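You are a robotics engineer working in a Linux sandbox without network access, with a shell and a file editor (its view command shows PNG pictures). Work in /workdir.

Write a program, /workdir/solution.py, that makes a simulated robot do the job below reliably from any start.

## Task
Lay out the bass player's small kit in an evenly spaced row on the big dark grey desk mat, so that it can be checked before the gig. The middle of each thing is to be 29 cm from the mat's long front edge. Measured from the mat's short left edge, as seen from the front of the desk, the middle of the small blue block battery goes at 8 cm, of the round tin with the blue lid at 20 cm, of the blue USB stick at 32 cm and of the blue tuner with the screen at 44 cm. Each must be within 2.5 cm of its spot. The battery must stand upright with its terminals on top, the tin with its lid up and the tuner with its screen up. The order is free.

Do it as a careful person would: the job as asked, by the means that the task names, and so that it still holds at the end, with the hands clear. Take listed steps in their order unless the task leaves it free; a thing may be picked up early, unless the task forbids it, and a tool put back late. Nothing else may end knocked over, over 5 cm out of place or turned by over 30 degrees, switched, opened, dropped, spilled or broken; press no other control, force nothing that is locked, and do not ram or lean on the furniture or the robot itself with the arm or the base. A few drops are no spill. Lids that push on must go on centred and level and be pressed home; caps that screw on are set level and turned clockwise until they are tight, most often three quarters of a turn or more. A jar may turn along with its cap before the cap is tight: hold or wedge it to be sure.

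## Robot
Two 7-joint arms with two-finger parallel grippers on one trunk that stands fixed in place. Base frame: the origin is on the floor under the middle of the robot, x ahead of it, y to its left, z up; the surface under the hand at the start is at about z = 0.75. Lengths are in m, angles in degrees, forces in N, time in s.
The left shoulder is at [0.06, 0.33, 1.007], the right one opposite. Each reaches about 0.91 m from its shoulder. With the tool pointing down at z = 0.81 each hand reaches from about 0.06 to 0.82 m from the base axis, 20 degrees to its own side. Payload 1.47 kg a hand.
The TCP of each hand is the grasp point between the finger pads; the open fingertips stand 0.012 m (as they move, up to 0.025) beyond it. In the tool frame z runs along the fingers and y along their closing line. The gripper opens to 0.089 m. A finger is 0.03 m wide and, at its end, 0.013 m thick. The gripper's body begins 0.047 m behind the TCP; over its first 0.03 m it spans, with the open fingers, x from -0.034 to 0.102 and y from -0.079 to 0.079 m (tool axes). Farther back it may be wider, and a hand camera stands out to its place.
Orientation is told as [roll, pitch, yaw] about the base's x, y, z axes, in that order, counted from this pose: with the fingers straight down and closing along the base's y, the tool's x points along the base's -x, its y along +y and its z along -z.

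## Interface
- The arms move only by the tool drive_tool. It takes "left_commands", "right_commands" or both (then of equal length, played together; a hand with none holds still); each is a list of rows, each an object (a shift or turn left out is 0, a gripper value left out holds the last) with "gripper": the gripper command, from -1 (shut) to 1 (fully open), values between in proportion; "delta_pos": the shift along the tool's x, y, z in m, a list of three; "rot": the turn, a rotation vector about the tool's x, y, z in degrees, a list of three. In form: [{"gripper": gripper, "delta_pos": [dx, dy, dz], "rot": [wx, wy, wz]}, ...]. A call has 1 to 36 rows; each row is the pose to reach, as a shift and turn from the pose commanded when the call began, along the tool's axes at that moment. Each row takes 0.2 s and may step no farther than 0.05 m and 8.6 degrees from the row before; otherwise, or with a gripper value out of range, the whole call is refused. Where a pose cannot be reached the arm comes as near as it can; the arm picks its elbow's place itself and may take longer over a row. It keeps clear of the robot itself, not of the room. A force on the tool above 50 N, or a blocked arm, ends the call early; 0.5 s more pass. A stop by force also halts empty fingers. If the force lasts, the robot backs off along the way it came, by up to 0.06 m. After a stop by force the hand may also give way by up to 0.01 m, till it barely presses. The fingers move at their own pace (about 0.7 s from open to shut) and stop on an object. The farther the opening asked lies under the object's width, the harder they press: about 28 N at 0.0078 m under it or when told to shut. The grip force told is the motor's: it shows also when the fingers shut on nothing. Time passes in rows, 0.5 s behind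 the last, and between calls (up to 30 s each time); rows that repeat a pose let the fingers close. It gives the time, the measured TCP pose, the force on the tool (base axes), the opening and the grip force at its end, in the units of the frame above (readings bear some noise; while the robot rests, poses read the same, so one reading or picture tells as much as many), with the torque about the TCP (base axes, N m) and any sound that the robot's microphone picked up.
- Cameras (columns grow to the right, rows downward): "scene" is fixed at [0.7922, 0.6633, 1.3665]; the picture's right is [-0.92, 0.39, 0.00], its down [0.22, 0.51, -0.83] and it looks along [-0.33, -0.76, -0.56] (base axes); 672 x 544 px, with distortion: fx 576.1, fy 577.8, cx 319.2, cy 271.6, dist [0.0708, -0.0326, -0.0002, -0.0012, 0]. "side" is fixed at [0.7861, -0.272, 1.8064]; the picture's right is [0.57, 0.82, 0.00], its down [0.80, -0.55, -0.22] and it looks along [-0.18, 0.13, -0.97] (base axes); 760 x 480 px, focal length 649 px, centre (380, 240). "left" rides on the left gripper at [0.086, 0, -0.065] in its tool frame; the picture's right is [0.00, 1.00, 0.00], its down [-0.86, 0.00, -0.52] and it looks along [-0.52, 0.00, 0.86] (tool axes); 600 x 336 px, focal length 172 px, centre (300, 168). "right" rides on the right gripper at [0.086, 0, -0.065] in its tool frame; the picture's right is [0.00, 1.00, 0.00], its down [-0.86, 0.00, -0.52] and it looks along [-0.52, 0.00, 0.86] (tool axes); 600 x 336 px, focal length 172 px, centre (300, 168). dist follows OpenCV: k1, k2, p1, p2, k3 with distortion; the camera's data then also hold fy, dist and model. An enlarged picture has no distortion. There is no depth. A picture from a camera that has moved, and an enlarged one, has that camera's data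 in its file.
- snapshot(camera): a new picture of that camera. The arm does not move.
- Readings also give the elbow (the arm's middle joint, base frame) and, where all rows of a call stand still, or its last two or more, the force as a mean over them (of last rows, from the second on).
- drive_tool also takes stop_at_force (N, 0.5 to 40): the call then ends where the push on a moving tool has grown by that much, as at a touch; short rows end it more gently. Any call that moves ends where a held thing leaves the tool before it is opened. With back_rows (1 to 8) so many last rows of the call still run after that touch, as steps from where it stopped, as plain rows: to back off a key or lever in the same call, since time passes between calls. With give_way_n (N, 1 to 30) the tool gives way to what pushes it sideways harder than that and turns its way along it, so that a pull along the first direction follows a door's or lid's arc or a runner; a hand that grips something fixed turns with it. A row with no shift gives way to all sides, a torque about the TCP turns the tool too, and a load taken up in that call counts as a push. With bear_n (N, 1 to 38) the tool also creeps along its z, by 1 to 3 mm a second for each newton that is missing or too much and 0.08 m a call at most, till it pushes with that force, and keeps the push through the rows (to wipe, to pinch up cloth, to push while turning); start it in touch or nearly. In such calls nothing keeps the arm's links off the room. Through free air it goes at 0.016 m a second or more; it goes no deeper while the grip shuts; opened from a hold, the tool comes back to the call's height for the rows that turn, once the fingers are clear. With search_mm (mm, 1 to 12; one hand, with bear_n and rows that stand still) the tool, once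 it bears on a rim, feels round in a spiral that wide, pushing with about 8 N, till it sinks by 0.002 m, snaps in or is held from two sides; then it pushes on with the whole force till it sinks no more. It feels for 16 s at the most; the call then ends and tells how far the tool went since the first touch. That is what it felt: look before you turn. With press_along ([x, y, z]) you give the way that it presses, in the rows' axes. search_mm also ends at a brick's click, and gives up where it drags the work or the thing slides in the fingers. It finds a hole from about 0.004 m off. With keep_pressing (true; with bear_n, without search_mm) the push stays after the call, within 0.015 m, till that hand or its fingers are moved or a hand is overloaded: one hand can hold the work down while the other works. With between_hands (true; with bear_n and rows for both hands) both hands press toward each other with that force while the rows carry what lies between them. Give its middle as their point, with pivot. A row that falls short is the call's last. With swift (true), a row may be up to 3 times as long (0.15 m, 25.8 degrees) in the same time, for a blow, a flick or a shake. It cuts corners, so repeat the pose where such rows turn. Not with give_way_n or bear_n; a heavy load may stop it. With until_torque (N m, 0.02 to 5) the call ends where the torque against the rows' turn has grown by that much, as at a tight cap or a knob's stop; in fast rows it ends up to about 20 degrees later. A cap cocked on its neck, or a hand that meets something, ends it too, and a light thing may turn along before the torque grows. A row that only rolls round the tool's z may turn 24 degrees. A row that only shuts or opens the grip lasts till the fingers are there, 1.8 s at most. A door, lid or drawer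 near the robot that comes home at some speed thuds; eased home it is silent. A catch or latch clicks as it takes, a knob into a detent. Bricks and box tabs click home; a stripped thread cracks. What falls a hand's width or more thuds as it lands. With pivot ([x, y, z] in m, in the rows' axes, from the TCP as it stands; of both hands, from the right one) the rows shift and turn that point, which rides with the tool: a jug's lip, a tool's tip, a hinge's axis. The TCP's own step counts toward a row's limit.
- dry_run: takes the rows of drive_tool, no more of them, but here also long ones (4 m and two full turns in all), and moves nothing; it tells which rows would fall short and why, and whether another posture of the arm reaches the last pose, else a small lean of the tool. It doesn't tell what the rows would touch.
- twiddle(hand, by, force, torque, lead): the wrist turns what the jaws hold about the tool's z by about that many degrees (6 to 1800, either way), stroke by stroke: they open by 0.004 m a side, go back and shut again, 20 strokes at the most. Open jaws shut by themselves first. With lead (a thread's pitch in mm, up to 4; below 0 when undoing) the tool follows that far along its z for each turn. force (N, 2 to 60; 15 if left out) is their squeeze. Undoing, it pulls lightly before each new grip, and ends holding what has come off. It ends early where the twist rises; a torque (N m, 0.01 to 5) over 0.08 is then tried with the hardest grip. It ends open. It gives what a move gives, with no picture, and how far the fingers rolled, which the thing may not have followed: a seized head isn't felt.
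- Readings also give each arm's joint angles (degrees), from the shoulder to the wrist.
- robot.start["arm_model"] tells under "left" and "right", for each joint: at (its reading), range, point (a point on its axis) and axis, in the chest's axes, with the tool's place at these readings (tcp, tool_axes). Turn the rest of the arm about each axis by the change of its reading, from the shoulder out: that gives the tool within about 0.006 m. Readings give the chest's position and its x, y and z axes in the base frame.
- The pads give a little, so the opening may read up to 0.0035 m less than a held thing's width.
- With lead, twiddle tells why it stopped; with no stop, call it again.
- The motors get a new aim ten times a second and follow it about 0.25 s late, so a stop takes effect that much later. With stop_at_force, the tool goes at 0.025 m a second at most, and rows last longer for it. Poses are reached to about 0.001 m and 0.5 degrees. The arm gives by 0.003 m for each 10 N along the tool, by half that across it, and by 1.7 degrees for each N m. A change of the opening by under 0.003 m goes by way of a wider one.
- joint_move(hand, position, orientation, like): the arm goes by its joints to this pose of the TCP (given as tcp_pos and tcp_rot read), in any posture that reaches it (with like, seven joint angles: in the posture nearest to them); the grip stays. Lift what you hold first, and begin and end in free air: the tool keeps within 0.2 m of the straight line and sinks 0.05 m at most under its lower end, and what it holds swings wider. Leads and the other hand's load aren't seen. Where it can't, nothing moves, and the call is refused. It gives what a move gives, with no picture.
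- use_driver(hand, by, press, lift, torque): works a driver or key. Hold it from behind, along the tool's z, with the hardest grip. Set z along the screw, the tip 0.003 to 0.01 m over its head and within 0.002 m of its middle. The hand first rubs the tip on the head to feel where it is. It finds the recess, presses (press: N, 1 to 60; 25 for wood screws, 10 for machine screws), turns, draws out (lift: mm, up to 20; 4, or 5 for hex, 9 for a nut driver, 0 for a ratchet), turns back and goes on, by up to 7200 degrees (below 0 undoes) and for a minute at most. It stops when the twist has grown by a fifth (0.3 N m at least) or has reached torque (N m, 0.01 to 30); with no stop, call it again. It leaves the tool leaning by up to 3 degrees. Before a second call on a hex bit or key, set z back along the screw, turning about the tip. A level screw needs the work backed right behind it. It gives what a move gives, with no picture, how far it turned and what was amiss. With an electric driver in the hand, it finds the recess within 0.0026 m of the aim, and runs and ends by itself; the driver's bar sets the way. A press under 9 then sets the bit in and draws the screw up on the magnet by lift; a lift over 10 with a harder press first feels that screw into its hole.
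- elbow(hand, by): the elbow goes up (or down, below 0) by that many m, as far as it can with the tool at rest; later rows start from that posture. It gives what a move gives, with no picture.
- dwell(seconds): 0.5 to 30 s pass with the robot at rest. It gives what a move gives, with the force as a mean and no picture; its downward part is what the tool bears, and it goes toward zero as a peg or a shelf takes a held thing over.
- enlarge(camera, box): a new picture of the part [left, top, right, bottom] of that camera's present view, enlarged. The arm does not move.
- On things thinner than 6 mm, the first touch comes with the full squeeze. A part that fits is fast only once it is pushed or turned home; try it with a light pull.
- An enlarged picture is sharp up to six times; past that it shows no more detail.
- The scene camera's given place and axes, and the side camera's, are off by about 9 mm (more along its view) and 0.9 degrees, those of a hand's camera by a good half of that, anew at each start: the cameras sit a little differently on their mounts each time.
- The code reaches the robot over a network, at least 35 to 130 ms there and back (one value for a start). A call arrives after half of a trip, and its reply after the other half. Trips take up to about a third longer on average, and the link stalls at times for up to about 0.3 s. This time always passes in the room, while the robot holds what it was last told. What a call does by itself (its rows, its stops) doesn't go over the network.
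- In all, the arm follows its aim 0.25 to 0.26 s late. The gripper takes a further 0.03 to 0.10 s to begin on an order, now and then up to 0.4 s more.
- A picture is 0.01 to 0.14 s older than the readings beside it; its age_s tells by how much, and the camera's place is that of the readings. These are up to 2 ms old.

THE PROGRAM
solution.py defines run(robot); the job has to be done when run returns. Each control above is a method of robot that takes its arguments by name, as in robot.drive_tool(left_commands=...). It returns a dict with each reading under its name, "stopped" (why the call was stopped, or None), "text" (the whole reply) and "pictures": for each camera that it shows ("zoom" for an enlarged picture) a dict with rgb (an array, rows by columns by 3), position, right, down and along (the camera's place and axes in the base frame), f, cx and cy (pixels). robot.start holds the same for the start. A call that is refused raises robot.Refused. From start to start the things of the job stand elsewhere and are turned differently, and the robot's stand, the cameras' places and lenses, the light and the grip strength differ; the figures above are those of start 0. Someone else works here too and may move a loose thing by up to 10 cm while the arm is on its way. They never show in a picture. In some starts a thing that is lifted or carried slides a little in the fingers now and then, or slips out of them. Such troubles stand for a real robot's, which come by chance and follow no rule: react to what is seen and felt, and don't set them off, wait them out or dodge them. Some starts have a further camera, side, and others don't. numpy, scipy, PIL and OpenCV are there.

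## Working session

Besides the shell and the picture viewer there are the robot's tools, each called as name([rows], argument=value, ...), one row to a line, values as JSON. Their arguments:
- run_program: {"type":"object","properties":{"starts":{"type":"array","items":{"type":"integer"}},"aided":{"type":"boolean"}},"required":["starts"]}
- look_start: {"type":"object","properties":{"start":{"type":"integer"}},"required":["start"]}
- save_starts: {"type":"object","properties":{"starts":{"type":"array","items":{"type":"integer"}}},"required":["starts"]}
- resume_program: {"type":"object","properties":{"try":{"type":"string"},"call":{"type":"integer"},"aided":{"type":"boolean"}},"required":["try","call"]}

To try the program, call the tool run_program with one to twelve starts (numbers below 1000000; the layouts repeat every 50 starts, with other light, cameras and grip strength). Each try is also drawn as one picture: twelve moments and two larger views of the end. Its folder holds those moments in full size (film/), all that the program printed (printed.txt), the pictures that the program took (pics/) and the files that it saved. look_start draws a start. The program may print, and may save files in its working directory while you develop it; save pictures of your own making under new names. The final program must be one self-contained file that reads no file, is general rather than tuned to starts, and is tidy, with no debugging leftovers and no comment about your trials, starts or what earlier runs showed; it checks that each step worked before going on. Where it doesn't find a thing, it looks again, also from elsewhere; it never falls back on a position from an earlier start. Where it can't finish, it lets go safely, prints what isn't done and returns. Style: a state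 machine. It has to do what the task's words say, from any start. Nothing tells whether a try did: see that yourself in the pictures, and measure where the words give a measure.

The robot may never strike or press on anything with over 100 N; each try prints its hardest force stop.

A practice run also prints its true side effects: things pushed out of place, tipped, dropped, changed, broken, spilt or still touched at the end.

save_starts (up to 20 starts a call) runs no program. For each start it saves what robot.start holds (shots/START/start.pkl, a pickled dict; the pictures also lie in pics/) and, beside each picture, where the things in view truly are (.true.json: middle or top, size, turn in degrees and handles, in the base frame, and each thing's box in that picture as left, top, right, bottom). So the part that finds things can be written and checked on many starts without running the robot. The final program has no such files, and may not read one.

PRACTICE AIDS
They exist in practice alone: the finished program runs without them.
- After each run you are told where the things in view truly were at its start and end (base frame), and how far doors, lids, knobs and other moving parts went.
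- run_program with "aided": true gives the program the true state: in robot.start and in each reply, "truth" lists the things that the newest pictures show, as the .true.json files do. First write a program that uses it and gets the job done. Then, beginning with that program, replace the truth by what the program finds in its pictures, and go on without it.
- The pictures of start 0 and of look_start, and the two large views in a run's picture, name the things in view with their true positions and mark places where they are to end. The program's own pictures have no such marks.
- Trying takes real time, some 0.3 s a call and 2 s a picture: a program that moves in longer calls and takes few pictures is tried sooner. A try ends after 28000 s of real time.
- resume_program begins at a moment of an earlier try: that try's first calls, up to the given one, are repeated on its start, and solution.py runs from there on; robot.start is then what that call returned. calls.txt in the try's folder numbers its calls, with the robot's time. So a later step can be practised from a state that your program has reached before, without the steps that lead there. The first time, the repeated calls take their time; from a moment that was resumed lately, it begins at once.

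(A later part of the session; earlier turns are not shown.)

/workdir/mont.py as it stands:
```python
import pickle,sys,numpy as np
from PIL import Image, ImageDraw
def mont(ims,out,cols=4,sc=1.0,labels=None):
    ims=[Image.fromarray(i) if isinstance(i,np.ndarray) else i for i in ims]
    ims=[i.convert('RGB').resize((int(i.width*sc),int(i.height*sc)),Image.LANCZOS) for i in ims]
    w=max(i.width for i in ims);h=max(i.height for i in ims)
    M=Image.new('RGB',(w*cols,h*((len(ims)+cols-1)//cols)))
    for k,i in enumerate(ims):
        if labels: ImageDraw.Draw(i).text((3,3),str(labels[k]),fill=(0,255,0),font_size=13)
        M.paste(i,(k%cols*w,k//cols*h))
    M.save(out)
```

```bash
cd /workdir && ls && cat build.sh && wc -l src/*.py && cat src/a_head.py src/b_see.py
```

```text
__pycache__
build.sh
dev
main.py
mont.py
pics
rect.py
runs
shots
solution.py
src
start0
truth.py
v
#!/bin/bash
cd /workdir; cat src/[a-x]_*.py > main.py
if [ "$1" = clean ]; then cp main.py solution.py; else cat main.py dev/z_log.py $1 > solution.py; fi
python -m py_compile solution.py; python -m pyflakes main.py 2>/dev/null; wc -l main.py
  118 src/a_head.py
  390 src/b_see.py
   51 src/c_detail.py
  218 src/d_arm.py
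  238 src/e_plan.py
  310 src/f_job.py
 1325 total
"""Lay out the bass player's small kit in a row on the desk mat.

The hand cameras survey the desk: they are calibrated on what they see, the
mat's corner is measured and the clutter is mapped.  Then a state machine
(class Job) moves one thing at a time: look, reach, grasp, carry, set down,
check.  Where one hand cannot both fetch a thing and reach its spot, the thing
is set down in between for the other hand.

Lengths are in metres and angles in degrees, in the robot's base frame.
"""
import itertools
from collections import Counter
from dataclasses import dataclass, replace
from enum import Enum, auto

import cv2
import numpy as np
from scipy import ndimage
from scipy.optimize import least_squares
from scipy.spatial.transform import Rotation

# ------------------------------------------------------------------ the task

FROM_FRONT = 0.29
FROM_LEFT = {"tuner": 0.44, "USB stick": 0.32, "tin": 0.20, "battery": 0.08}
CLOSE_ENOUGH = 0.008    # a thing farther than this from its spot is moved again
TOLERANCE = 0.025

DESK_Z = 0.75
MAT_LENGTH, MAT_DEPTH, MAT_THICKNESS = 0.80, 0.48, 0.005
CLUTTER_HEIGHT = 0.064  # nothing within the hands' working area is taller


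@dataclass(frozen=True)
class Shape:
    """The blue body of a thing, in one of the ways that it can rest."""
    kind: str
    length: float
    width: float
    height: float
    corner: float           # radius of its corners, seen from above
    stub: float = 0.0       # plug or terminals that stand out from one end
    toppled: bool = False

    @property
    def round(self):
        return 2 * self.corner >= self.length

    @property
    def radius(self):
        return self.corner if self.round else np.hypot(self.length + self.stub, self.width) / 2


BEVEL = 0.002           # of the things' upper edges
STANDING_BATTERY = Shape("battery", 0.026, 0.0175, 0.045, 0.003)
SHAPES = {      # large things first: they are the easiest to tell apart
    "tuner": [Shape("tuner", 0.099, 0.0635, 0.017, 0.005)],
    "tin": [Shape("tin", 0.077, 0.077, 0.023, 0.0385)],
    "USB stick": [Shape("USB stick", 0.045, 0.018, 0.009, 0.004, stub=0.013),
                  Shape("USB stick", 0.045, 0.009, 0.018, 0.003, stub=0.013)],
    "battery": [STANDING_BATTERY,
                Shape("battery", 0.045, 0.026, 0.0175, 0.002, stub=0.003, toppled=True),
                Shape("battery", 0.045, 0.0175, 0.026, 0.002, stub=0.003, toppled=True)],
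}


def heading(yaw):
    """Level unit vector(s) at the given yaw."""
    angle = np.radians(yaw)
    return np.stack([np.cos(angle), np.sin(angle)], -1)


def wrapped(angle, period=360):
    """The equivalent angle that is nearest to zero."""
    return (angle + period / 2) % period - period / 2


def at_height(xy, z):
    """Points in space from level points and their height(s)."""
    xy = np.asarray(xy, float)
    return np.concatenate([xy, np.broadcast_to(z, xy.shape[:-1])[..., None]], -1)


def distance(a, b):
    return np.linalg.norm(np.asarray(a) - b, axis=-1)


@dataclass
class Thing:
    """A thing as it was last seen."""
    shape: Shape
    body: np.ndarray        # middle of the blue body
    yaw: float              # along its length, towards the stub
    base: float             # height of the surface that it rests on
    misfit: float = 0.0     # 1 where the outline seen only just matches
    face_up: bool = True

    @property
    def middle(self):
        return self.body + heading(self.yaw) * self.shape.stub / 2

    @property
    def top(self):
        return self.base + self.shape.height

    def place(self, along, across):
        """Level points from offsets to the body's middle in the thing's own axes."""
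        along, across = np.asarray(along)[..., None], np.asarray(across)[..., None]
        return self.body + along * heading(self.yaw) + across * heading(self.yaw + 90)

    def outline(self, margin=0.0):
        """Level points round the whole thing."""
        shape, out = self.shape, heading(np.arange(7.5, 360, 15))
        inner = np.array([shape.length + shape.stub, shape.width]) / 2 - shape.corner
        along, across = (np.sign(out) * inner + out * (shape.corner + margin)).T
        return self.place(along + shape.stub / 2, across)


# ------------------------------------------------------------------- cameras

def disc(radius):
    side = 2 * max(1, round(radius)) + 1
    return cv2.getStructuringElement(cv2.MORPH_ELLIPSE, (side, side))


class View:
    """A hand camera's picture and the geometry that goes with it."""

    def __init__(self, picture, camera):
        self.camera = camera
        self.rgb = np.ascontiguousarray(picture["rgb"], np.uint8)
        self.size = np.array(self.rgb.shape[1::-1])
        self.focal = picture["f"]
        self.centre = np.array([picture["cx"], picture["cy"]]) - 0.5
        axes = np.stack([picture["right"], picture["down"], picture["along"]], 1)
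        self.told = np.array(picture["position"]), Rotation.from_matrix(axes).as_matrix()
        self.remount(camera.mount)
        smooth = cv2.GaussianBlur(self.rgb.astype(np.float32), (0, 0), 0.8)
        self.red, self.green, self.blue = cv2.split(smooth)
        self.grey = smooth.mean(2)
        self.blueness = (self.blue - self.red) / (self.blue + self.red + 20)

    def remount(self, mount):
        """Correct the camera's told place by a shift and a turn in its own axes."""
        position, axes = self.told
        self.position = position + axes @ mount[:3]
        self.axes = axes @ Rotation.from_rotvec(mount[3:]).as_matrix()

    def project(self, points):
        local = (points - self.position) @ self.axes
        return self.centre + self.focal * local[..., :2] / np.maximum(local[..., 2:], 1e-3)

    def rays(self, pixels):
        rays = at_height((pixels - self.centre) / self.focal, 1.0) @ self.axes.T
        return rays / np.linalg.norm(rays, axis=-1, keepdims=True)

    def on_level(self, pixels, z):
        """The level points that the pixels show at height z."""
        rays = self.rays(pixels)
        reach = (z - self.position[2]) / np.minimum(rays[..., 2:], -1e-3)
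        return self.position[:2] + rays[..., :2] * reach

    def pixel_size(self, point):
        return distance(point, self.position) / self.focal

    def inside(self, pixels, margin=2):
        return ((pixels >= margin) & (pixels < self.size - margin)).all(-1)

    def unhidden(self, pixels):
        """Which pixels are in the picture and clear of the open hand."""
        right, down = np.moveaxis((pixels - self.centre) / self.focal, -1, 0)
        return self.inside(pixels, 4) & ((down < 0.13) | ((abs(right) < 0.33) & (down < 0.55)))

    def sample(self, image, points):
        """The image's values at a 2-D array of points, and which of them are in sight."""
        pixels = self.project(points).astype(np.float32)
        return cv2.remap(image, pixels, None, cv2.INTER_LINEAR), self.unhidden(pixels)

    def blue_mask(self):
        """Mask of the blue pixels, its border set where the colour is half-way to its surround."""
        sure = np.uint8(self.blueness > max(0.03, self.camera.neutral + 0.12))
        tone = self.blue - self.red
        half_way = (cv2.erode(tone, disc(4)) + cv2.dilate(tone, disc(4))) / 2
        border = (cv2.dilate(sure, disc(2)) > 0) & (tone > half_way)
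        return border | (cv2.erode(sure, disc(1)) > 0)

    def silhouettes(self, things, margin):
        """Mask of the pixels that the things cover."""
        mask = np.zeros(self.grey.shape, np.uint8)
        for thing in things:
            rim = thing.outline(margin)
            pixels = self.project(np.r_[at_height(rim, thing.base), at_height(rim, thing.top)])
            if self.inside(pixels).any():
                cv2.fillConvexPoly(mask, cv2.convexHull(np.rint(pixels).astype(np.int32)), 1)
        return mask > 0


class Camera:
    """What has been learnt about one hand's camera."""

    def __init__(self):
        self.mount = np.zeros(6)    # error of its told place
        self.neutral = 0.0          # blueness with which it shows the grey mat


def landmarks(view):
    """Distinct points of a view: their pixels, rough places and descriptors."""
    step, z = 0.0015, DESK_Z + 0.02
    ticks = np.arange(-0.4, 0.4, step)
    grid = view.position[:2] + np.stack(np.meshgrid(ticks, ticks, indexing="ij"), -1)
    grey = cv2.cvtColor(view.rgb, cv2.COLOR_RGB2GRAY)
    from_above, in_sight = view.sample(np.uint8(255 * (grey / 255) ** 0.7), at_height(grid, z))
    sift = cv2.SIFT_create(1500, contrastThreshold=0.015)
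    points, descriptors = sift.detectAndCompute(from_above, np.uint8(in_sight))
    places = grid[0, 0] + step * (np.reshape([p.pt[::-1] for p in points], (-1, 2)) - 0.25)
    return view.project(at_height(places, z)), places, descriptors


def calibrate(views):
    """Find the cameras' mounts at which all rays to one landmark meet; False if they do not."""
    cameras = list(dict.fromkeys(view.camera for view in views))
    marks = {view: landmarks(view) for view in views}
    pairs = []
    for a, b in itertools.combinations(views, 2):
        (pixels_a, places_a, looks_a), (pixels_b, places_b, looks_b) = marks[a], marks[b]
        if min(len(places_a), len(places_b)) < 2:
            continue
        near = np.uint8(distance(places_a[:, None], places_b) < 0.06)
        matches = [(m[0].queryIdx, m[0].trainIdx)
                   for m in cv2.BFMatcher().knnMatch(looks_a, looks_b, 2, near)
                   if len(m) == 2 and m[0].distance < 0.7 * m[1].distance]
        if matches:
            in_a, in_b = np.transpose(matches)
            pairs.append((a, b, pixels_a[in_a], pixels_b[in_b]))
    if not pairs:
        return False

    def misses(mounts):
        for camera, mount in zip(cameras, mounts.reshape(-1, 6)):
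            camera.mount = mount.copy()
        for view in views:
            view.remount(view.camera.mount)
        gaps = []
        for a, b, pixels_a, pixels_b in pairs:
            normal = np.cross(a.rays(pixels_a), b.rays(pixels_b))
            gaps.append(normal @ (b.position - a.position) / np.maximum(distance(normal, 0), 0.05))
        return np.concatenate(gaps)

    spread = np.tile(np.repeat([0.005, 0.009], 3), len(cameras))
    mounts = np.zeros_like(spread)
    for scale in (0.004, 0.0006):
        mounts = least_squares(lambda m: np.r_[misses(m) / scale, m / spread], mounts,
                               loss="cauchy", x_scale=0.005).x
    met = abs(misses(mounts)) < 0.001
    return met.sum() > 100 and met.mean() > 0.5


# ------------------------------------------------------- the mat and the desk

CELL = 0.002
GRID = np.stack(np.meshgrid(np.arange(0.20, 0.96, CELL), np.arange(-0.76, 0.70, CELL),
                            indexing="ij"), -1)


def cell_of(xy):
    """Row and column indices of level points in GRID."""
    index = np.clip(np.rint((xy - GRID[0, 0]) / CELL), 0, np.array(GRID.shape[:2]) - 1).astype(int)
    return index[..., 0], index[..., 1]


@dataclass
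class Mat:
    """The mat, by its front left corner and the direction from its front edge to its back."""
    corner: np.ndarray
    yaw: float

    def place(self, from_front, from_left):
        from_front, from_left = np.asarray(from_front)[..., None], np.asarray(from_left)[..., None]
        return self.corner + from_front * heading(self.yaw) + from_left * heading(self.yaw - 90)

    def from_front(self, xy):
        return (xy - self.corner) @ heading(self.yaw)

    def from_left(self, xy):
        return (xy - self.corner) @ heading(self.yaw - 90)

    def inset(self, xy):
        """How far points lie inside the mat's edge; negative outside."""
        front, left = self.from_front(xy), self.from_left(xy)
        return np.minimum.reduce([front, left, MAT_DEPTH - front, MAT_LENGTH - left])

    def surface(self, xy):
        return DESK_Z + MAT_THICKNESS * (self.inset(xy) > 0)

    def spot(self, kind):
        """Where a thing is to go.

        The mat may lie a little askew.  Measuring square to its edges then gives another
        point than measuring square to the desk from its outermost corners; the spot lies
        between the two, so that it is right by either.
        """
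        by_mat = self.place(FROM_FRONT, FROM_LEFT[kind])
        corners = self.place([0, 0, MAT_DEPTH], [0, MAT_LENGTH, 0])
        by_desk = [corners[:, 0].min() + FROM_FRONT, corners[:, 1].max() - FROM_LEFT[kind]]
        shift = (by_desk - by_mat) / 2
        return by_mat + shift * min(1.0, 0.4 * TOLERANCE / max(distance(shift, 0), 1e-6))


def mat_edges(views):
    """Maps of where the views agree on a step from wood to dark: backwards, and rightwards."""
    steps = []
    for view in views:
        red, in_sight = view.sample(view.red, at_height(GRID, DESK_Z + MAT_THICKNESS / 2))
        red[~in_sight | (distance(GRID, view.position[:2]) > 0.4)] = np.nan
        sides = [(np.roll(red, 2, 0), np.roll(red, -2, 0)), (np.roll(red, -2, 1), np.roll(red, 2, 1))]
        steps.append([(wood - dark) / (wood + dark + 60) for wood, dark in sides])
    steps = np.sort(steps, axis=0)
    count = np.isfinite(steps).sum(0)
    agreed = np.take_along_axis(steps, count[None] // 3, 0)[0]
    return np.where(count >= 2, np.clip(agreed - 0.1, 0, None), 0).astype(np.float32)


def find_mat(views):
    """The mat as the views show it, or None."""
    front, left = mat_edges(views)
    middle, reach = GRID.mean((0, 1)), int(0.4 / CELL)
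    ticks = np.arange(-0.65, 0.65, CELL)
    best, mat = 0, None
    for yaw in np.arange(-20, 21):
        places = Mat(middle, yaw).place(ticks[:, None], ticks[None, :])
        cells = cell_of(places)
        along_front = np.cumsum(np.minimum(front[cells], 0.15), axis=1)
        along_left = np.cumsum(np.minimum(left[cells], 0.15), axis=0)
        ahead = np.minimum(np.arange(len(ticks)) + reach, len(ticks) - 1)
        behind = np.maximum(np.arange(len(ticks)) - reach // 2, 0)
        # Both edges must run on from the corner, and neither may run on past it.
        front_score = along_front[:, ahead] - 2 * along_front + along_front[:, behind]
        left_score = along_left[ahead] - 2 * along_left + along_left[behind]
        score = np.maximum(front_score, 0) * np.maximum(left_score, 0)
        if score.max() > best:
            best, mat = score.max(), Mat(places.reshape(-1, 2)[score.argmax()], yaw)
    if mat is None:
        return None

    for band in (0.012, 0.007):
        on_front = (abs(mat.from_front(GRID)) < band) & (abs(mat.from_left(GRID) - 0.25) < 0.22) & (front > 0)
        on_left = (abs(mat.from_left(GRID)) < band) & (abs(mat.from_front(GRID) - 0.22) < 0.19) & (left > 0)
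        if min(on_front.any(0).sum(), on_left.any(1).sum()) * CELL < 0.1:
            return None

        def misses(guess):
            trial = Mat(guess[:2], guess[2])
            return np.r_[trial.from_front(GRID[on_front]) * front[on_front],
                         trial.from_left(GRID[on_left]) * left[on_left]] / CELL

        fitted = least_squares(misses, [*mat.corner, mat.yaw], x_scale=[CELL, CELL, 1]).x
        mat = Mat(fitted[:2], fitted[2])
    return mat


def learn_neutral(views, mat):
    """Let each camera learn its colour cast from the grey mat."""
    places = at_height(mat.place(*np.mgrid[0.02:0.4:0.005, 0.02:0.45:0.005]), DESK_Z)
    for camera in {view.camera for view in views}:
        samples = [view.sample(view.blueness, places) for view in views if view.camera is camera]
        camera.neutral = np.median(np.concatenate([values[in_sight] for values, in_sight in samples]))


class Clutter:
    """What else stands on the desk: space is free where views see bare desk or mat through it."""
    LEVELS = np.array([0.005, 0.02, 0.035, 0.05])

    def __init__(self, mat):
        self.mat = mat
        self.seen = np.zeros((len(self.LEVELS), *GRID.shape[:2]), np.float32)
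        self.free = np.zeros_like(self.seen)

    def bare(self, view):
        """Mask of the pixels that show bare wood or bare mat."""
        pixels = np.stack(np.meshgrid(*map(np.arange, view.size)), -1)
        inset = self.mat.inset(view.on_level(pixels, DESK_Z))
        tint = cv2.GaussianBlur(view.blueness, (0, 0), 1.5) - view.camera.neutral
        on_mat = (inset > 0) & view.unhidden(pixels)
        mat_grey = np.median(view.grey[on_mat]) if on_mat.sum() > 2000 else 50
        like_mat = (view.grey < 1.5 * mat_grey + 25) & (tint > -0.07 - 2.5 / (view.grey + 1)) & (tint < 0.2)
        like_wood = (view.red - view.blue > 35) & (view.green > 0.3 * view.red) & (view.red > 80)
        brightest, darkest = cv2.dilate(view.red, disc(2)), cv2.erode(view.red, disc(2))
        bare = np.where(inset > 0, like_mat & (brightest - darkest < 0.45 * brightest + 15),
                        like_wood & (brightest - darkest < 0.2 * brightest + 10))
        edge = abs(inset) < 0.004 + 3 * view.pixel_size(at_height(view.position[:2], DESK_Z))
        bare |= edge & (like_mat | like_wood | (view.red - view.blue > 15))
        solid = cv2.morphologyEx(np.uint8(~bare), cv2.MORPH_CLOSE, disc(3))
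        return cv2.morphologyEx(solid, cv2.MORPH_OPEN, disc(1)) == 0

    def add(self, view, things):
        bare = np.float32(self.bare(view) | view.silhouettes(things, 0.01))
        slant = distance(GRID, view.position[:2]) / (view.position[2] - DESK_Z)
        weight = np.where(slant < 1.3, (1 + slant ** 2) ** -3, 0)
        for level, seen, free in zip(self.LEVELS, self.seen, self.free):
            values, in_sight = view.sample(bare, at_height(GRID, DESK_Z + level))
            seen += in_sight * weight
            free += in_sight * weight * values

    def heights(self, things):
        """Map of the height above the desk of the mat, the clutter and the given things."""
        solid = self.free <= 0.5 * self.seen
        heights = self.mat.surface(GRID) - DESK_Z
        for top, cells in zip([*self.LEVELS[1:], CLUTTER_HEIGHT], solid):
            heights[cv2.morphologyEx(cv2.medianBlur(np.uint8(cells), 3), cv2.MORPH_CLOSE, disc(3)) > 0] = top
        heights[self.mat.from_front(GRID) < 0] = 0
        for thing in things:
            covered = np.zeros(heights.shape, np.uint8)
            cv2.fillConvexPoly(covered, np.int32(np.stack(cell_of(thing.outline())[::-1], -1)), 1)
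            heights = np.maximum(heights, covered * (thing.top + 0.003 - DESK_Z))
        return heights


# ------------------------------------------------------------ finding things

DIRECTIONS = heading(np.arange(0, 360, 7.5))


def fit_outline(view, hull, shape, mat):
    """The thing of this shape that best explains a blue patch's hull, or None.

    In every direction the patch must reach as far as the top face does, and no farther
    than the whole body; the sides may or may not look blue.
    """
    base = mat.surface(view.on_level(hull, DESK_Z + shape.height).mean(0))
    top = base + shape.height
    rim = view.on_level(hull, top)
    reach = (rim @ DIRECTIONS.T).max(0)
    narrowest = (reach + np.roll(reach, len(reach) // 2)).min()
    if not 0.7 * shape.width - 0.003 < narrowest < 1.2 * shape.width + shape.height:
        return None
    nadir = DIRECTIONS @ view.position[:2]
    at_bevel, at_base = (view.position[2] - top) / (view.position[2] - np.array([top - BEVEL, base]))
    slant = distance(rim.mean(0), view.position[:2]) / (view.position[2] - top)
    noise = 0.0008 + 0.001 * slant + 0.6 * view.pixel_size(at_height(rim.mean(0), top))

    def misses(guess):
        x, y, yaw, bleed = guess
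        body = (DIRECTIONS @ [x, y] + shape.corner + bleed
                + abs(DIRECTIONS @ heading(yaw)) * (shape.length / 2 - shape.corner)
                + abs(DIRECTIONS @ heading(yaw + 90)) * (shape.width / 2 - shape.corner))
        face = np.maximum(body - BEVEL, nadir + at_bevel * (body - nadir))
        whole = np.maximum(face, nadir + at_base * (body - nadir))
        outside = reach - np.clip(reach, face, whole)
        return np.r_[0.85 * outside + 0.15 * (reach - whole), 3 * bleed] / noise

    middle = 2 * reach @ DIRECTIONS / len(reach)
    guesses = [np.array([*middle, yaw, 0]) for yaw in ([0] if shape.round else range(0, 180, 15))]
    guesses.sort(key=lambda guess: misses(guess).std())
    fit = min((least_squares(misses, guess, loss="soft_l1", x_scale=[0.001, 0.001, 3, 0.001], max_nfev=20)
               for guess in guesses[:3]), key=lambda result: result.cost)
    misfit = np.sqrt(np.mean(fit.fun ** 2))
    return Thing(shape, fit.x[:2], wrapped(fit.x[2]), float(base), misfit) if misfit < 1 else None


def patches(mask):
    """The connected parts of a mask that are more than specks."""
    count, labels, stats, _ = cv2.connectedComponentsWithStats(np.uint8(mask))
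    return [labels == i for i in range(1, count) if stats[i, cv2.CC_STAT_AREA] >= 20]


def cores(patch, radius):
    """The thick parts of a patch, for things that touch each other in the picture."""
    filled = np.uint8(ndimage.binary_fill_holes(patch))
    return [patch & (cv2.dilate(np.uint8(core), disc(1.4 * radius)) > 0)
            for core in patches(cv2.erode(filled, disc(radius)))]


def candidates(view, kind, others, mat, near, within):
    """Everything in a view, within a distance of a place, that has the outline of a kind."""
    def explain(patch):
        hull = cv2.convexHull(cv2.findNonZero(np.uint8(patch)))[:, 0]
        if not view.inside(hull).all():
            return []
        fits = [fit_outline(view, hull, shape, mat) for shape in SHAPES[kind]]
        fits = [fit for fit in fits if fit and distance(fit.middle, near) < within]
        return sorted(fits, key=lambda fit: fit.misfit + 0.25 * SHAPES[kind].index(fit.shape) ** 0.5)[:1]

    mask = view.blue_mask() & ~view.silhouettes(others, 0.002)
    found = []
    for patch in patches(cv2.morphologyEx(np.uint8(mask), cv2.MORPH_CLOSE, disc(1))):
        place = view.on_level(np.argwhere(patch).mean(0)[::-1], DESK_Z + 0.02)
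        if distance(place, near) < within + 0.08:
            radius = 0.33 * SHAPES[kind][0].width / view.pixel_size(at_height(place, DESK_Z + 0.02))
            found += explain(patch) or [fit for core in cores(patch, radius) for fit in explain(core)]
    return found


def find_in_survey(views, mat):
    """The things on whose places several views agree."""
    things = {}
    for kind in SHAPES:
        found = [(view, fit) for view in views
                 for fit in candidates(view, kind, things.values(), mat, view.position[:2], 0.35)]
        groups = [[(view, other) for view, other in found
                   if other.shape == fit.shape and distance(other.body, fit.body) < 0.008]
                  for _, fit in found]
        best = max(groups, key=lambda group: sum(1.2 - fit.misfit for _, fit in group), default=[])
        if len(best) >= 2:
            view, fit = min(best, key=lambda entry: distance(entry[0].position[:2], entry[1].body))
            things[kind] = with_details(view, fit, None)
    return things
```

```bash
cd /workdir && python /tmp/sum.py runs/011_start* ; cat /tmp/sum.py; cat dev/off.py dev/z_log.py
```

```text
== runs/011_start1
  mat Mat(corner=array([ 0.34029591, -0.01594111]), yaw=np.float64(-1.24075
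      est battery [0.6292 0.2013] 13 h 0.045 misfit 0.22 False err [0.2 0.3] 2 tilt 0
  tuner r (0.507,0.282) y270 l20 -> (0.614,-0.459) y178 l20 s1.8 
  USB stick r (0.631,0.049) y270 l0 -> (0.618,-0.339) y178 l0 s0.4 
  tin l (0.599,0.271) y135 l20 -> (0.618,-0.218) y148 l20 s0.0 
  battery l (0.628,0.201) y190 l10 -> (0.620,-0.099) y178 l10 s0.0 
    REVIEW battery left
  looks 8 reach 4 grasp 4 median err 0.75 min j6 10
== runs/011_start10
  mat Mat(corner=array([0.44024248, 0.03430474]), yaw=np.float64(-1.1352965
  tuner l (0.538,0.347) y270 l10 -> (0.655,-0.040) y193 l10 s0.1 
  tuner r (0.678,-0.121) y190 l0 -> (0.718,-0.409) y178 l0 s0.0 
  USB stick l (0.730,0.095) y90 l10 -> (0.656,-0.021) y88 l10 s0.9 
  USB stick r (0.657,-0.017) y268 l0 -> (0.719,-0.289) y178 l0 s0.1 
  tin l (0.699,0.321) y165 l10 -> (0.679,-0.040) y148 l10 s0.0 
  tin r (0.678,-0.040) y195 l10 -> (0.720,-0.169) y178 l10 s0.0 
  battery l (0.741,0.239) y243 l20 -> (0.717,-0.048) y178 l20 s1.2 
    REVIEW battery left
  looks 16 reach 8 grasp 7 median err 0.5 min j6 29
== runs/011_start13
  mat Mat(corner=array([0.38997794, 0.08371214]), yaw=np.float64(-1.2014636
      est battery [0.6804 0.2493] 88 h 0.045 misfit 0.28 False err [ 0.4 -0.7] -2 tilt 0
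  tuner l (0.545,0.361) y270 l0 -> (0.632,-0.016) y208 l0 s0.4 
  tuner r (0.632,-0.017) y208 l0 -> (0.667,-0.359) y178 l0 s0.0 
  USB stick l (0.680,0.149) y90 l0 -> (0.632,-0.016) y73 l0 s0.4 
  USB stick r (0.634,-0.017) y253 l0 -> (0.668,-0.239) y178 l0 s0.0 
    TROUBLE the USB stick has slipped
    RECOVER USB stick right
  USB stick r (0.632,-0.016) y254 l0 -> (0.668,-0.239) y178 l0 s0.0 
  tin l (0.649,0.369) y194 l20 -> (0.668,-0.119) y163 l20 s0.0 
  battery l (0.679,0.250) y180 l10 -> (0.671,0.002) y88 l10 s0.0 
    REVIEW battery left
  looks 13 reach 7 grasp 7 median err 0.7 min j6 13
== runs/011_start22
  mat Mat(corner=array([ 0.44026514, -0.01569597]), yaw=np.float64(-1.24359
  tuner r (0.541,0.300) y269 l30 -> (0.714,-0.459) y193 l30 s0.2 
    TROUBLE the tuner has slipped
    RECOVER tuner right
  tuner l (0.593,0.276) y267 l0 -> (0.560,0.248) y238 l0 s0.3 
  tuner r (0.558,0.246) y238 l20 -> (0.714,-0.459) y178 l20 s0.0 
  tin l (0.699,0.271) y150 l10 -> (0.655,-0.088) y178 l10 s0.0 
  tin r (0.656,-0.089) y188 l0 -> (0.719,-0.219) y178 l0 s0.0 
  battery l (0.730,0.203) y109 l20 -> (0.719,-0.098) y148 l20 s0.3 
  USB stick l (0.730,0.051) y89 l20 -> (0.655,-0.088) y178 l20 s1.9 
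    TROUBLE stopped in row 14 (left hand): the held thing left the tool; the commanded pose is now the measured one
    RECOVER USB stick left
  USB stick r (0.677,-0.046) y152 l10 -> (0.717,-0.339) y178 l10 s0.0 
    REVIEW USB stick right
  looks 19 reach 9 grasp 8 median err 0.6 min j6 23
== runs/011_start4
  mat Mat(corner=array([ 0.43996017, -0.01579382]), yaw=np.float64(-1.23876
  tuner r (0.572,0.256) y270 l30 -> (0.714,-0.460) y193 l30 s0.5 
  tin l (0.699,0.270) y134 l10 -> (0.655,-0.088) y178 l10 s0.1 
  tin r (0.656,-0.088) y180 l0 -> (0.719,-0.219) y178 l0 s0.0 
  battery l (0.713,0.204) y157 l20 -> (0.719,-0.098) y148 l20 s0.0 
  USB stick l (0.736,0.056) y180 l10 -> (0.705,0.073) y180 l10 s3.6 SLIDE
  USB stick l (0.700,0.068) y89 l10 -> (0.655,-0.063) y148 l10 s0.1 
  USB stick r (0.655,-0.065) y148 l0 -> (0.718,-0.339) y178 l0 s0.0 
    REVIEW USB stick right
  looks 13 reach 7 grasp 6 median err 0.8 min j6 10
== runs/011_start7

  looks 0 reach 0 grasp 0 median err  min j6 28
import sys,re,glob,numpy as np
for d in sys.argv[1:]:
    print('==',d); out=[]; E=[]
    for l in open(d+'/log.txt'):
        l=l.rstrip()
        if l.startswith('  plan'):
            m=re.match(r'  plan (.*?) (left|right) \[(.*?)\] \[(.*?)\] strain (\S+) (\[.*?\]) (\w*)',l); a,b=[np.array(x.split(),float) for x in (m[3],m[4])]
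            last='%s %s (%.3f,%.3f) y%d l%d -> (%.3f,%.3f) y%d l%d s%s %s'%(m[1],m[2][0],*a[:2],a[3]%360,a[4],*b[:2],b[3]%360,b[4],m[5],m[7])
        elif l.startswith(('GRASP','SLIDE')): out.append(('  ' if l[0]=='G' else '  ')+last)
        elif l.startswith(('SEARCH','RECOVER','REVIEW')) or 'TROUBLE' in l or 'OUT OF' in l or 'REFUSED' in l or ' dry' in l: out.append('    '+l.strip()[:150])
        elif l.startswith('  est') and 'err' in l:
            m=re.search(r'est (.*?) \[.* h (\S+) misfit (\S+) (\w+) err \[(.*?)\] (\S+) tilt (\S+)',l); e=np.array(m[5].split(),float); E.append(abs(e).max())
            if abs(e).max()>3.5 or (abs(int(m[6]))>6 and m[1]!='tin') or m[4]!='True' or float(m[7])>2 or float(m[3])>.7: out.append('      '+l.strip())
        elif l.startswith('  mat'): out.append(l[:75])
    T=open(d+'/log.txt').read()
    print('\n'.join(out)); print('  looks',T.count('\nLOOK'),'reach',T.count('\nREACH'),'grasp',T.count('\nGRASP'),'median err',np.median(E) if E else '', 'min j6',min(int(m.split()[5]) for m in re.findall(r'gap \S+ \S+ \[(.*?)\]',T)))
import sys,glob,pickle,time,json,os
sys.path[:0]=['/workdir']
from mont import mont
src=''.join(open(f).read() for f in sorted(glob.glob('/workdir/src/[a-x]_*.py')))
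exec(compile(src,'main','exec'))
np.set_printoptions(precision=3,suppress=True,linewidth=200)
def load(f): return pickle.load(open(f,'rb'))
NAME={'chromatic tuner':'tuner','pick tin':'tin','usb stick':'USB stick','block battery':'battery'}
def tr(d):
    t=d['truth']; t=t['things'] if isinstance(t,dict) else t
    return {NAME.get(x['name'],x['name']):x for x in t or []}
def show(h): return cv2.applyColorMap(np.uint8(np.clip(h/.075,0,1)*255),cv2.COLORMAP_VIRIDIS)[::-1,::-1,::-1].copy()
def view_of(f):
    x=load(f); c=Camera(); d=os.path.dirname(f)
    y=x
    if x['mat'] is None:
        y=[z for z in map(load,sorted(glob.glob(d+'/*_%s.pkl'%x['hand']))) if z['mat']][0]
    c.mount,c.neutral=y['mount'],y['neutral']
    return View(x['pic'],c),Mat(*y['mat']),{n:Thing(SHAPES[n][t[0]],*t[1:]) for n,t in x['things'].items()},x


# ======================= development wrapper =======================
import pickle, time, traceback
LOG=open('log.txt','w')
NAME={'chromatic tuner':'tuner','pick tin':'tin','usb stick':'USB stick','block battery':'battery'}
def log(*a): print(*a,file=LOG,flush=True)
class Proxy:
    def __init__(s,r): s.r=r; s.start=r.start; s.Refused=r.Refused; s.n=0; s.truth={}; s.state=''; s.job=None; s.clock=0
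    def __getattr__(s,name):
        def call(**k):
            try: L=getattr(s.r,name)(**k)
            except s.Refused as e: log('   REFUSED',name,e); raise
            t=L.get('truth'); t=t['things'] if isinstance(t,dict) else t
            if name in('snapshot','enlarge'):
                s.truth.update({NAME.get(x['name'],x['name']):x for x in t or []})
                j=s.job; a=j.arm
                pickle.dump(dict(pic=list(L['pictures'].values())[0],hand=k['camera'],p=a.position,R=a.axes,truth=t,kind=j.kind,things={n:(SHAPES[n].index(x.shape),x.body,x.yaw,x.base) for n,x in j.things.items()},mount=a.camera.mount,neutral=a.camera.neutral,mat=j.mat and (j.mat.corner,j.mat.yaw)),open('%02d_%s_%s.pkl'%(s.n,s.state,k['camera']),'wb')); log('   pic',s.n); s.n+=1
            elif name=='dry_run':
                if 'fall short' in L['text']: log('   dry',L['text'])
            else:
                h=k.get('hand') or ('left' if 'left_commands' in k else 'right'); s.clock=L['clock']
                log('   ',name[:5],h[0],L['clock'],len(k.get(h+'_commands',[])),L[h+'_tcp_pos'],np.round(L[h+'_tcp_rot']).astype(int),'F',L[h+'_contact_force'],'gap',L[h+'_finger_gap'],L[h+'_grip_force'],np.round(L[h+'_joint angles']).astype(int),(L['stopped'] or '')[:90],'OUT OF REACH' if 'out of reach' in L['text'] else '',' '.join(l for l in L['text'].split('\n') if 'sound' in l or 'heard' in l))
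            return L
        return call
def traced(name):
    f=getattr(Job,name)
    def g(self):
        P=self.robot; P.state=name; P.job=self; t=time.process_time(); log(name.upper(),self.kind,self.arm.side)
        try: r=f(self)
        except Trouble as e: log('  TROUBLE',e); raise
        k=self.kind
        if name=='survey' and self.mat:
            log('  mat',self.mat,[(a.camera.mount.round(4),a.camera.neutral) for a in self.arms])
            cv2.imwrite('map.png',cv2.applyColorMap(np.uint8(np.clip(self.clutter.heights(self.things.values())/.075,0,1)*255),cv2.COLORMAP_VIRIDIS)[::-1,::-1])
        for k in (self.things if name=='survey' else [k] if name in('look','search') and k in self.things else []):
            x=self.things[k]; T=P.truth.get(k)
            log('  est',k,x.middle.round(4),round(wrapped(x.yaw)),'h',x.shape.height,'misfit %.2f'%x.misfit,x.face_up,*(['err',((x.middle-T['centre'][:2])*1e3).round(1),round(wrapped(x.yaw-T['yaw'],360 if x.shape.stub else 180)),'tilt',T['tilt']] if T else []))
        if name=='choose' and self.move:
            m=self.move; log('  plan',self.kind,m.arm.side,m.start.round(3),m.end.round(3),'strain %.1f'%m.strain,np.round(m.gaps,3),'' if m.grip else 'SLIDE','cpu %.1f'%(time.process_time()-t))
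        if name=='finish':
            pickle.dump((self.clutter.seen.astype('f2'),self.clutter.free.astype('f2')),open('clutter.pk','wb')) if self.clutter else 0
        return r
    setattr(Job,name,g)
for st in State:
    if st is not State.END: traced(st.name.lower())
def run(robot):
    np.set_printoptions(suppress=True,linewidth=200)
    Job(Proxy(robot)).run()
```

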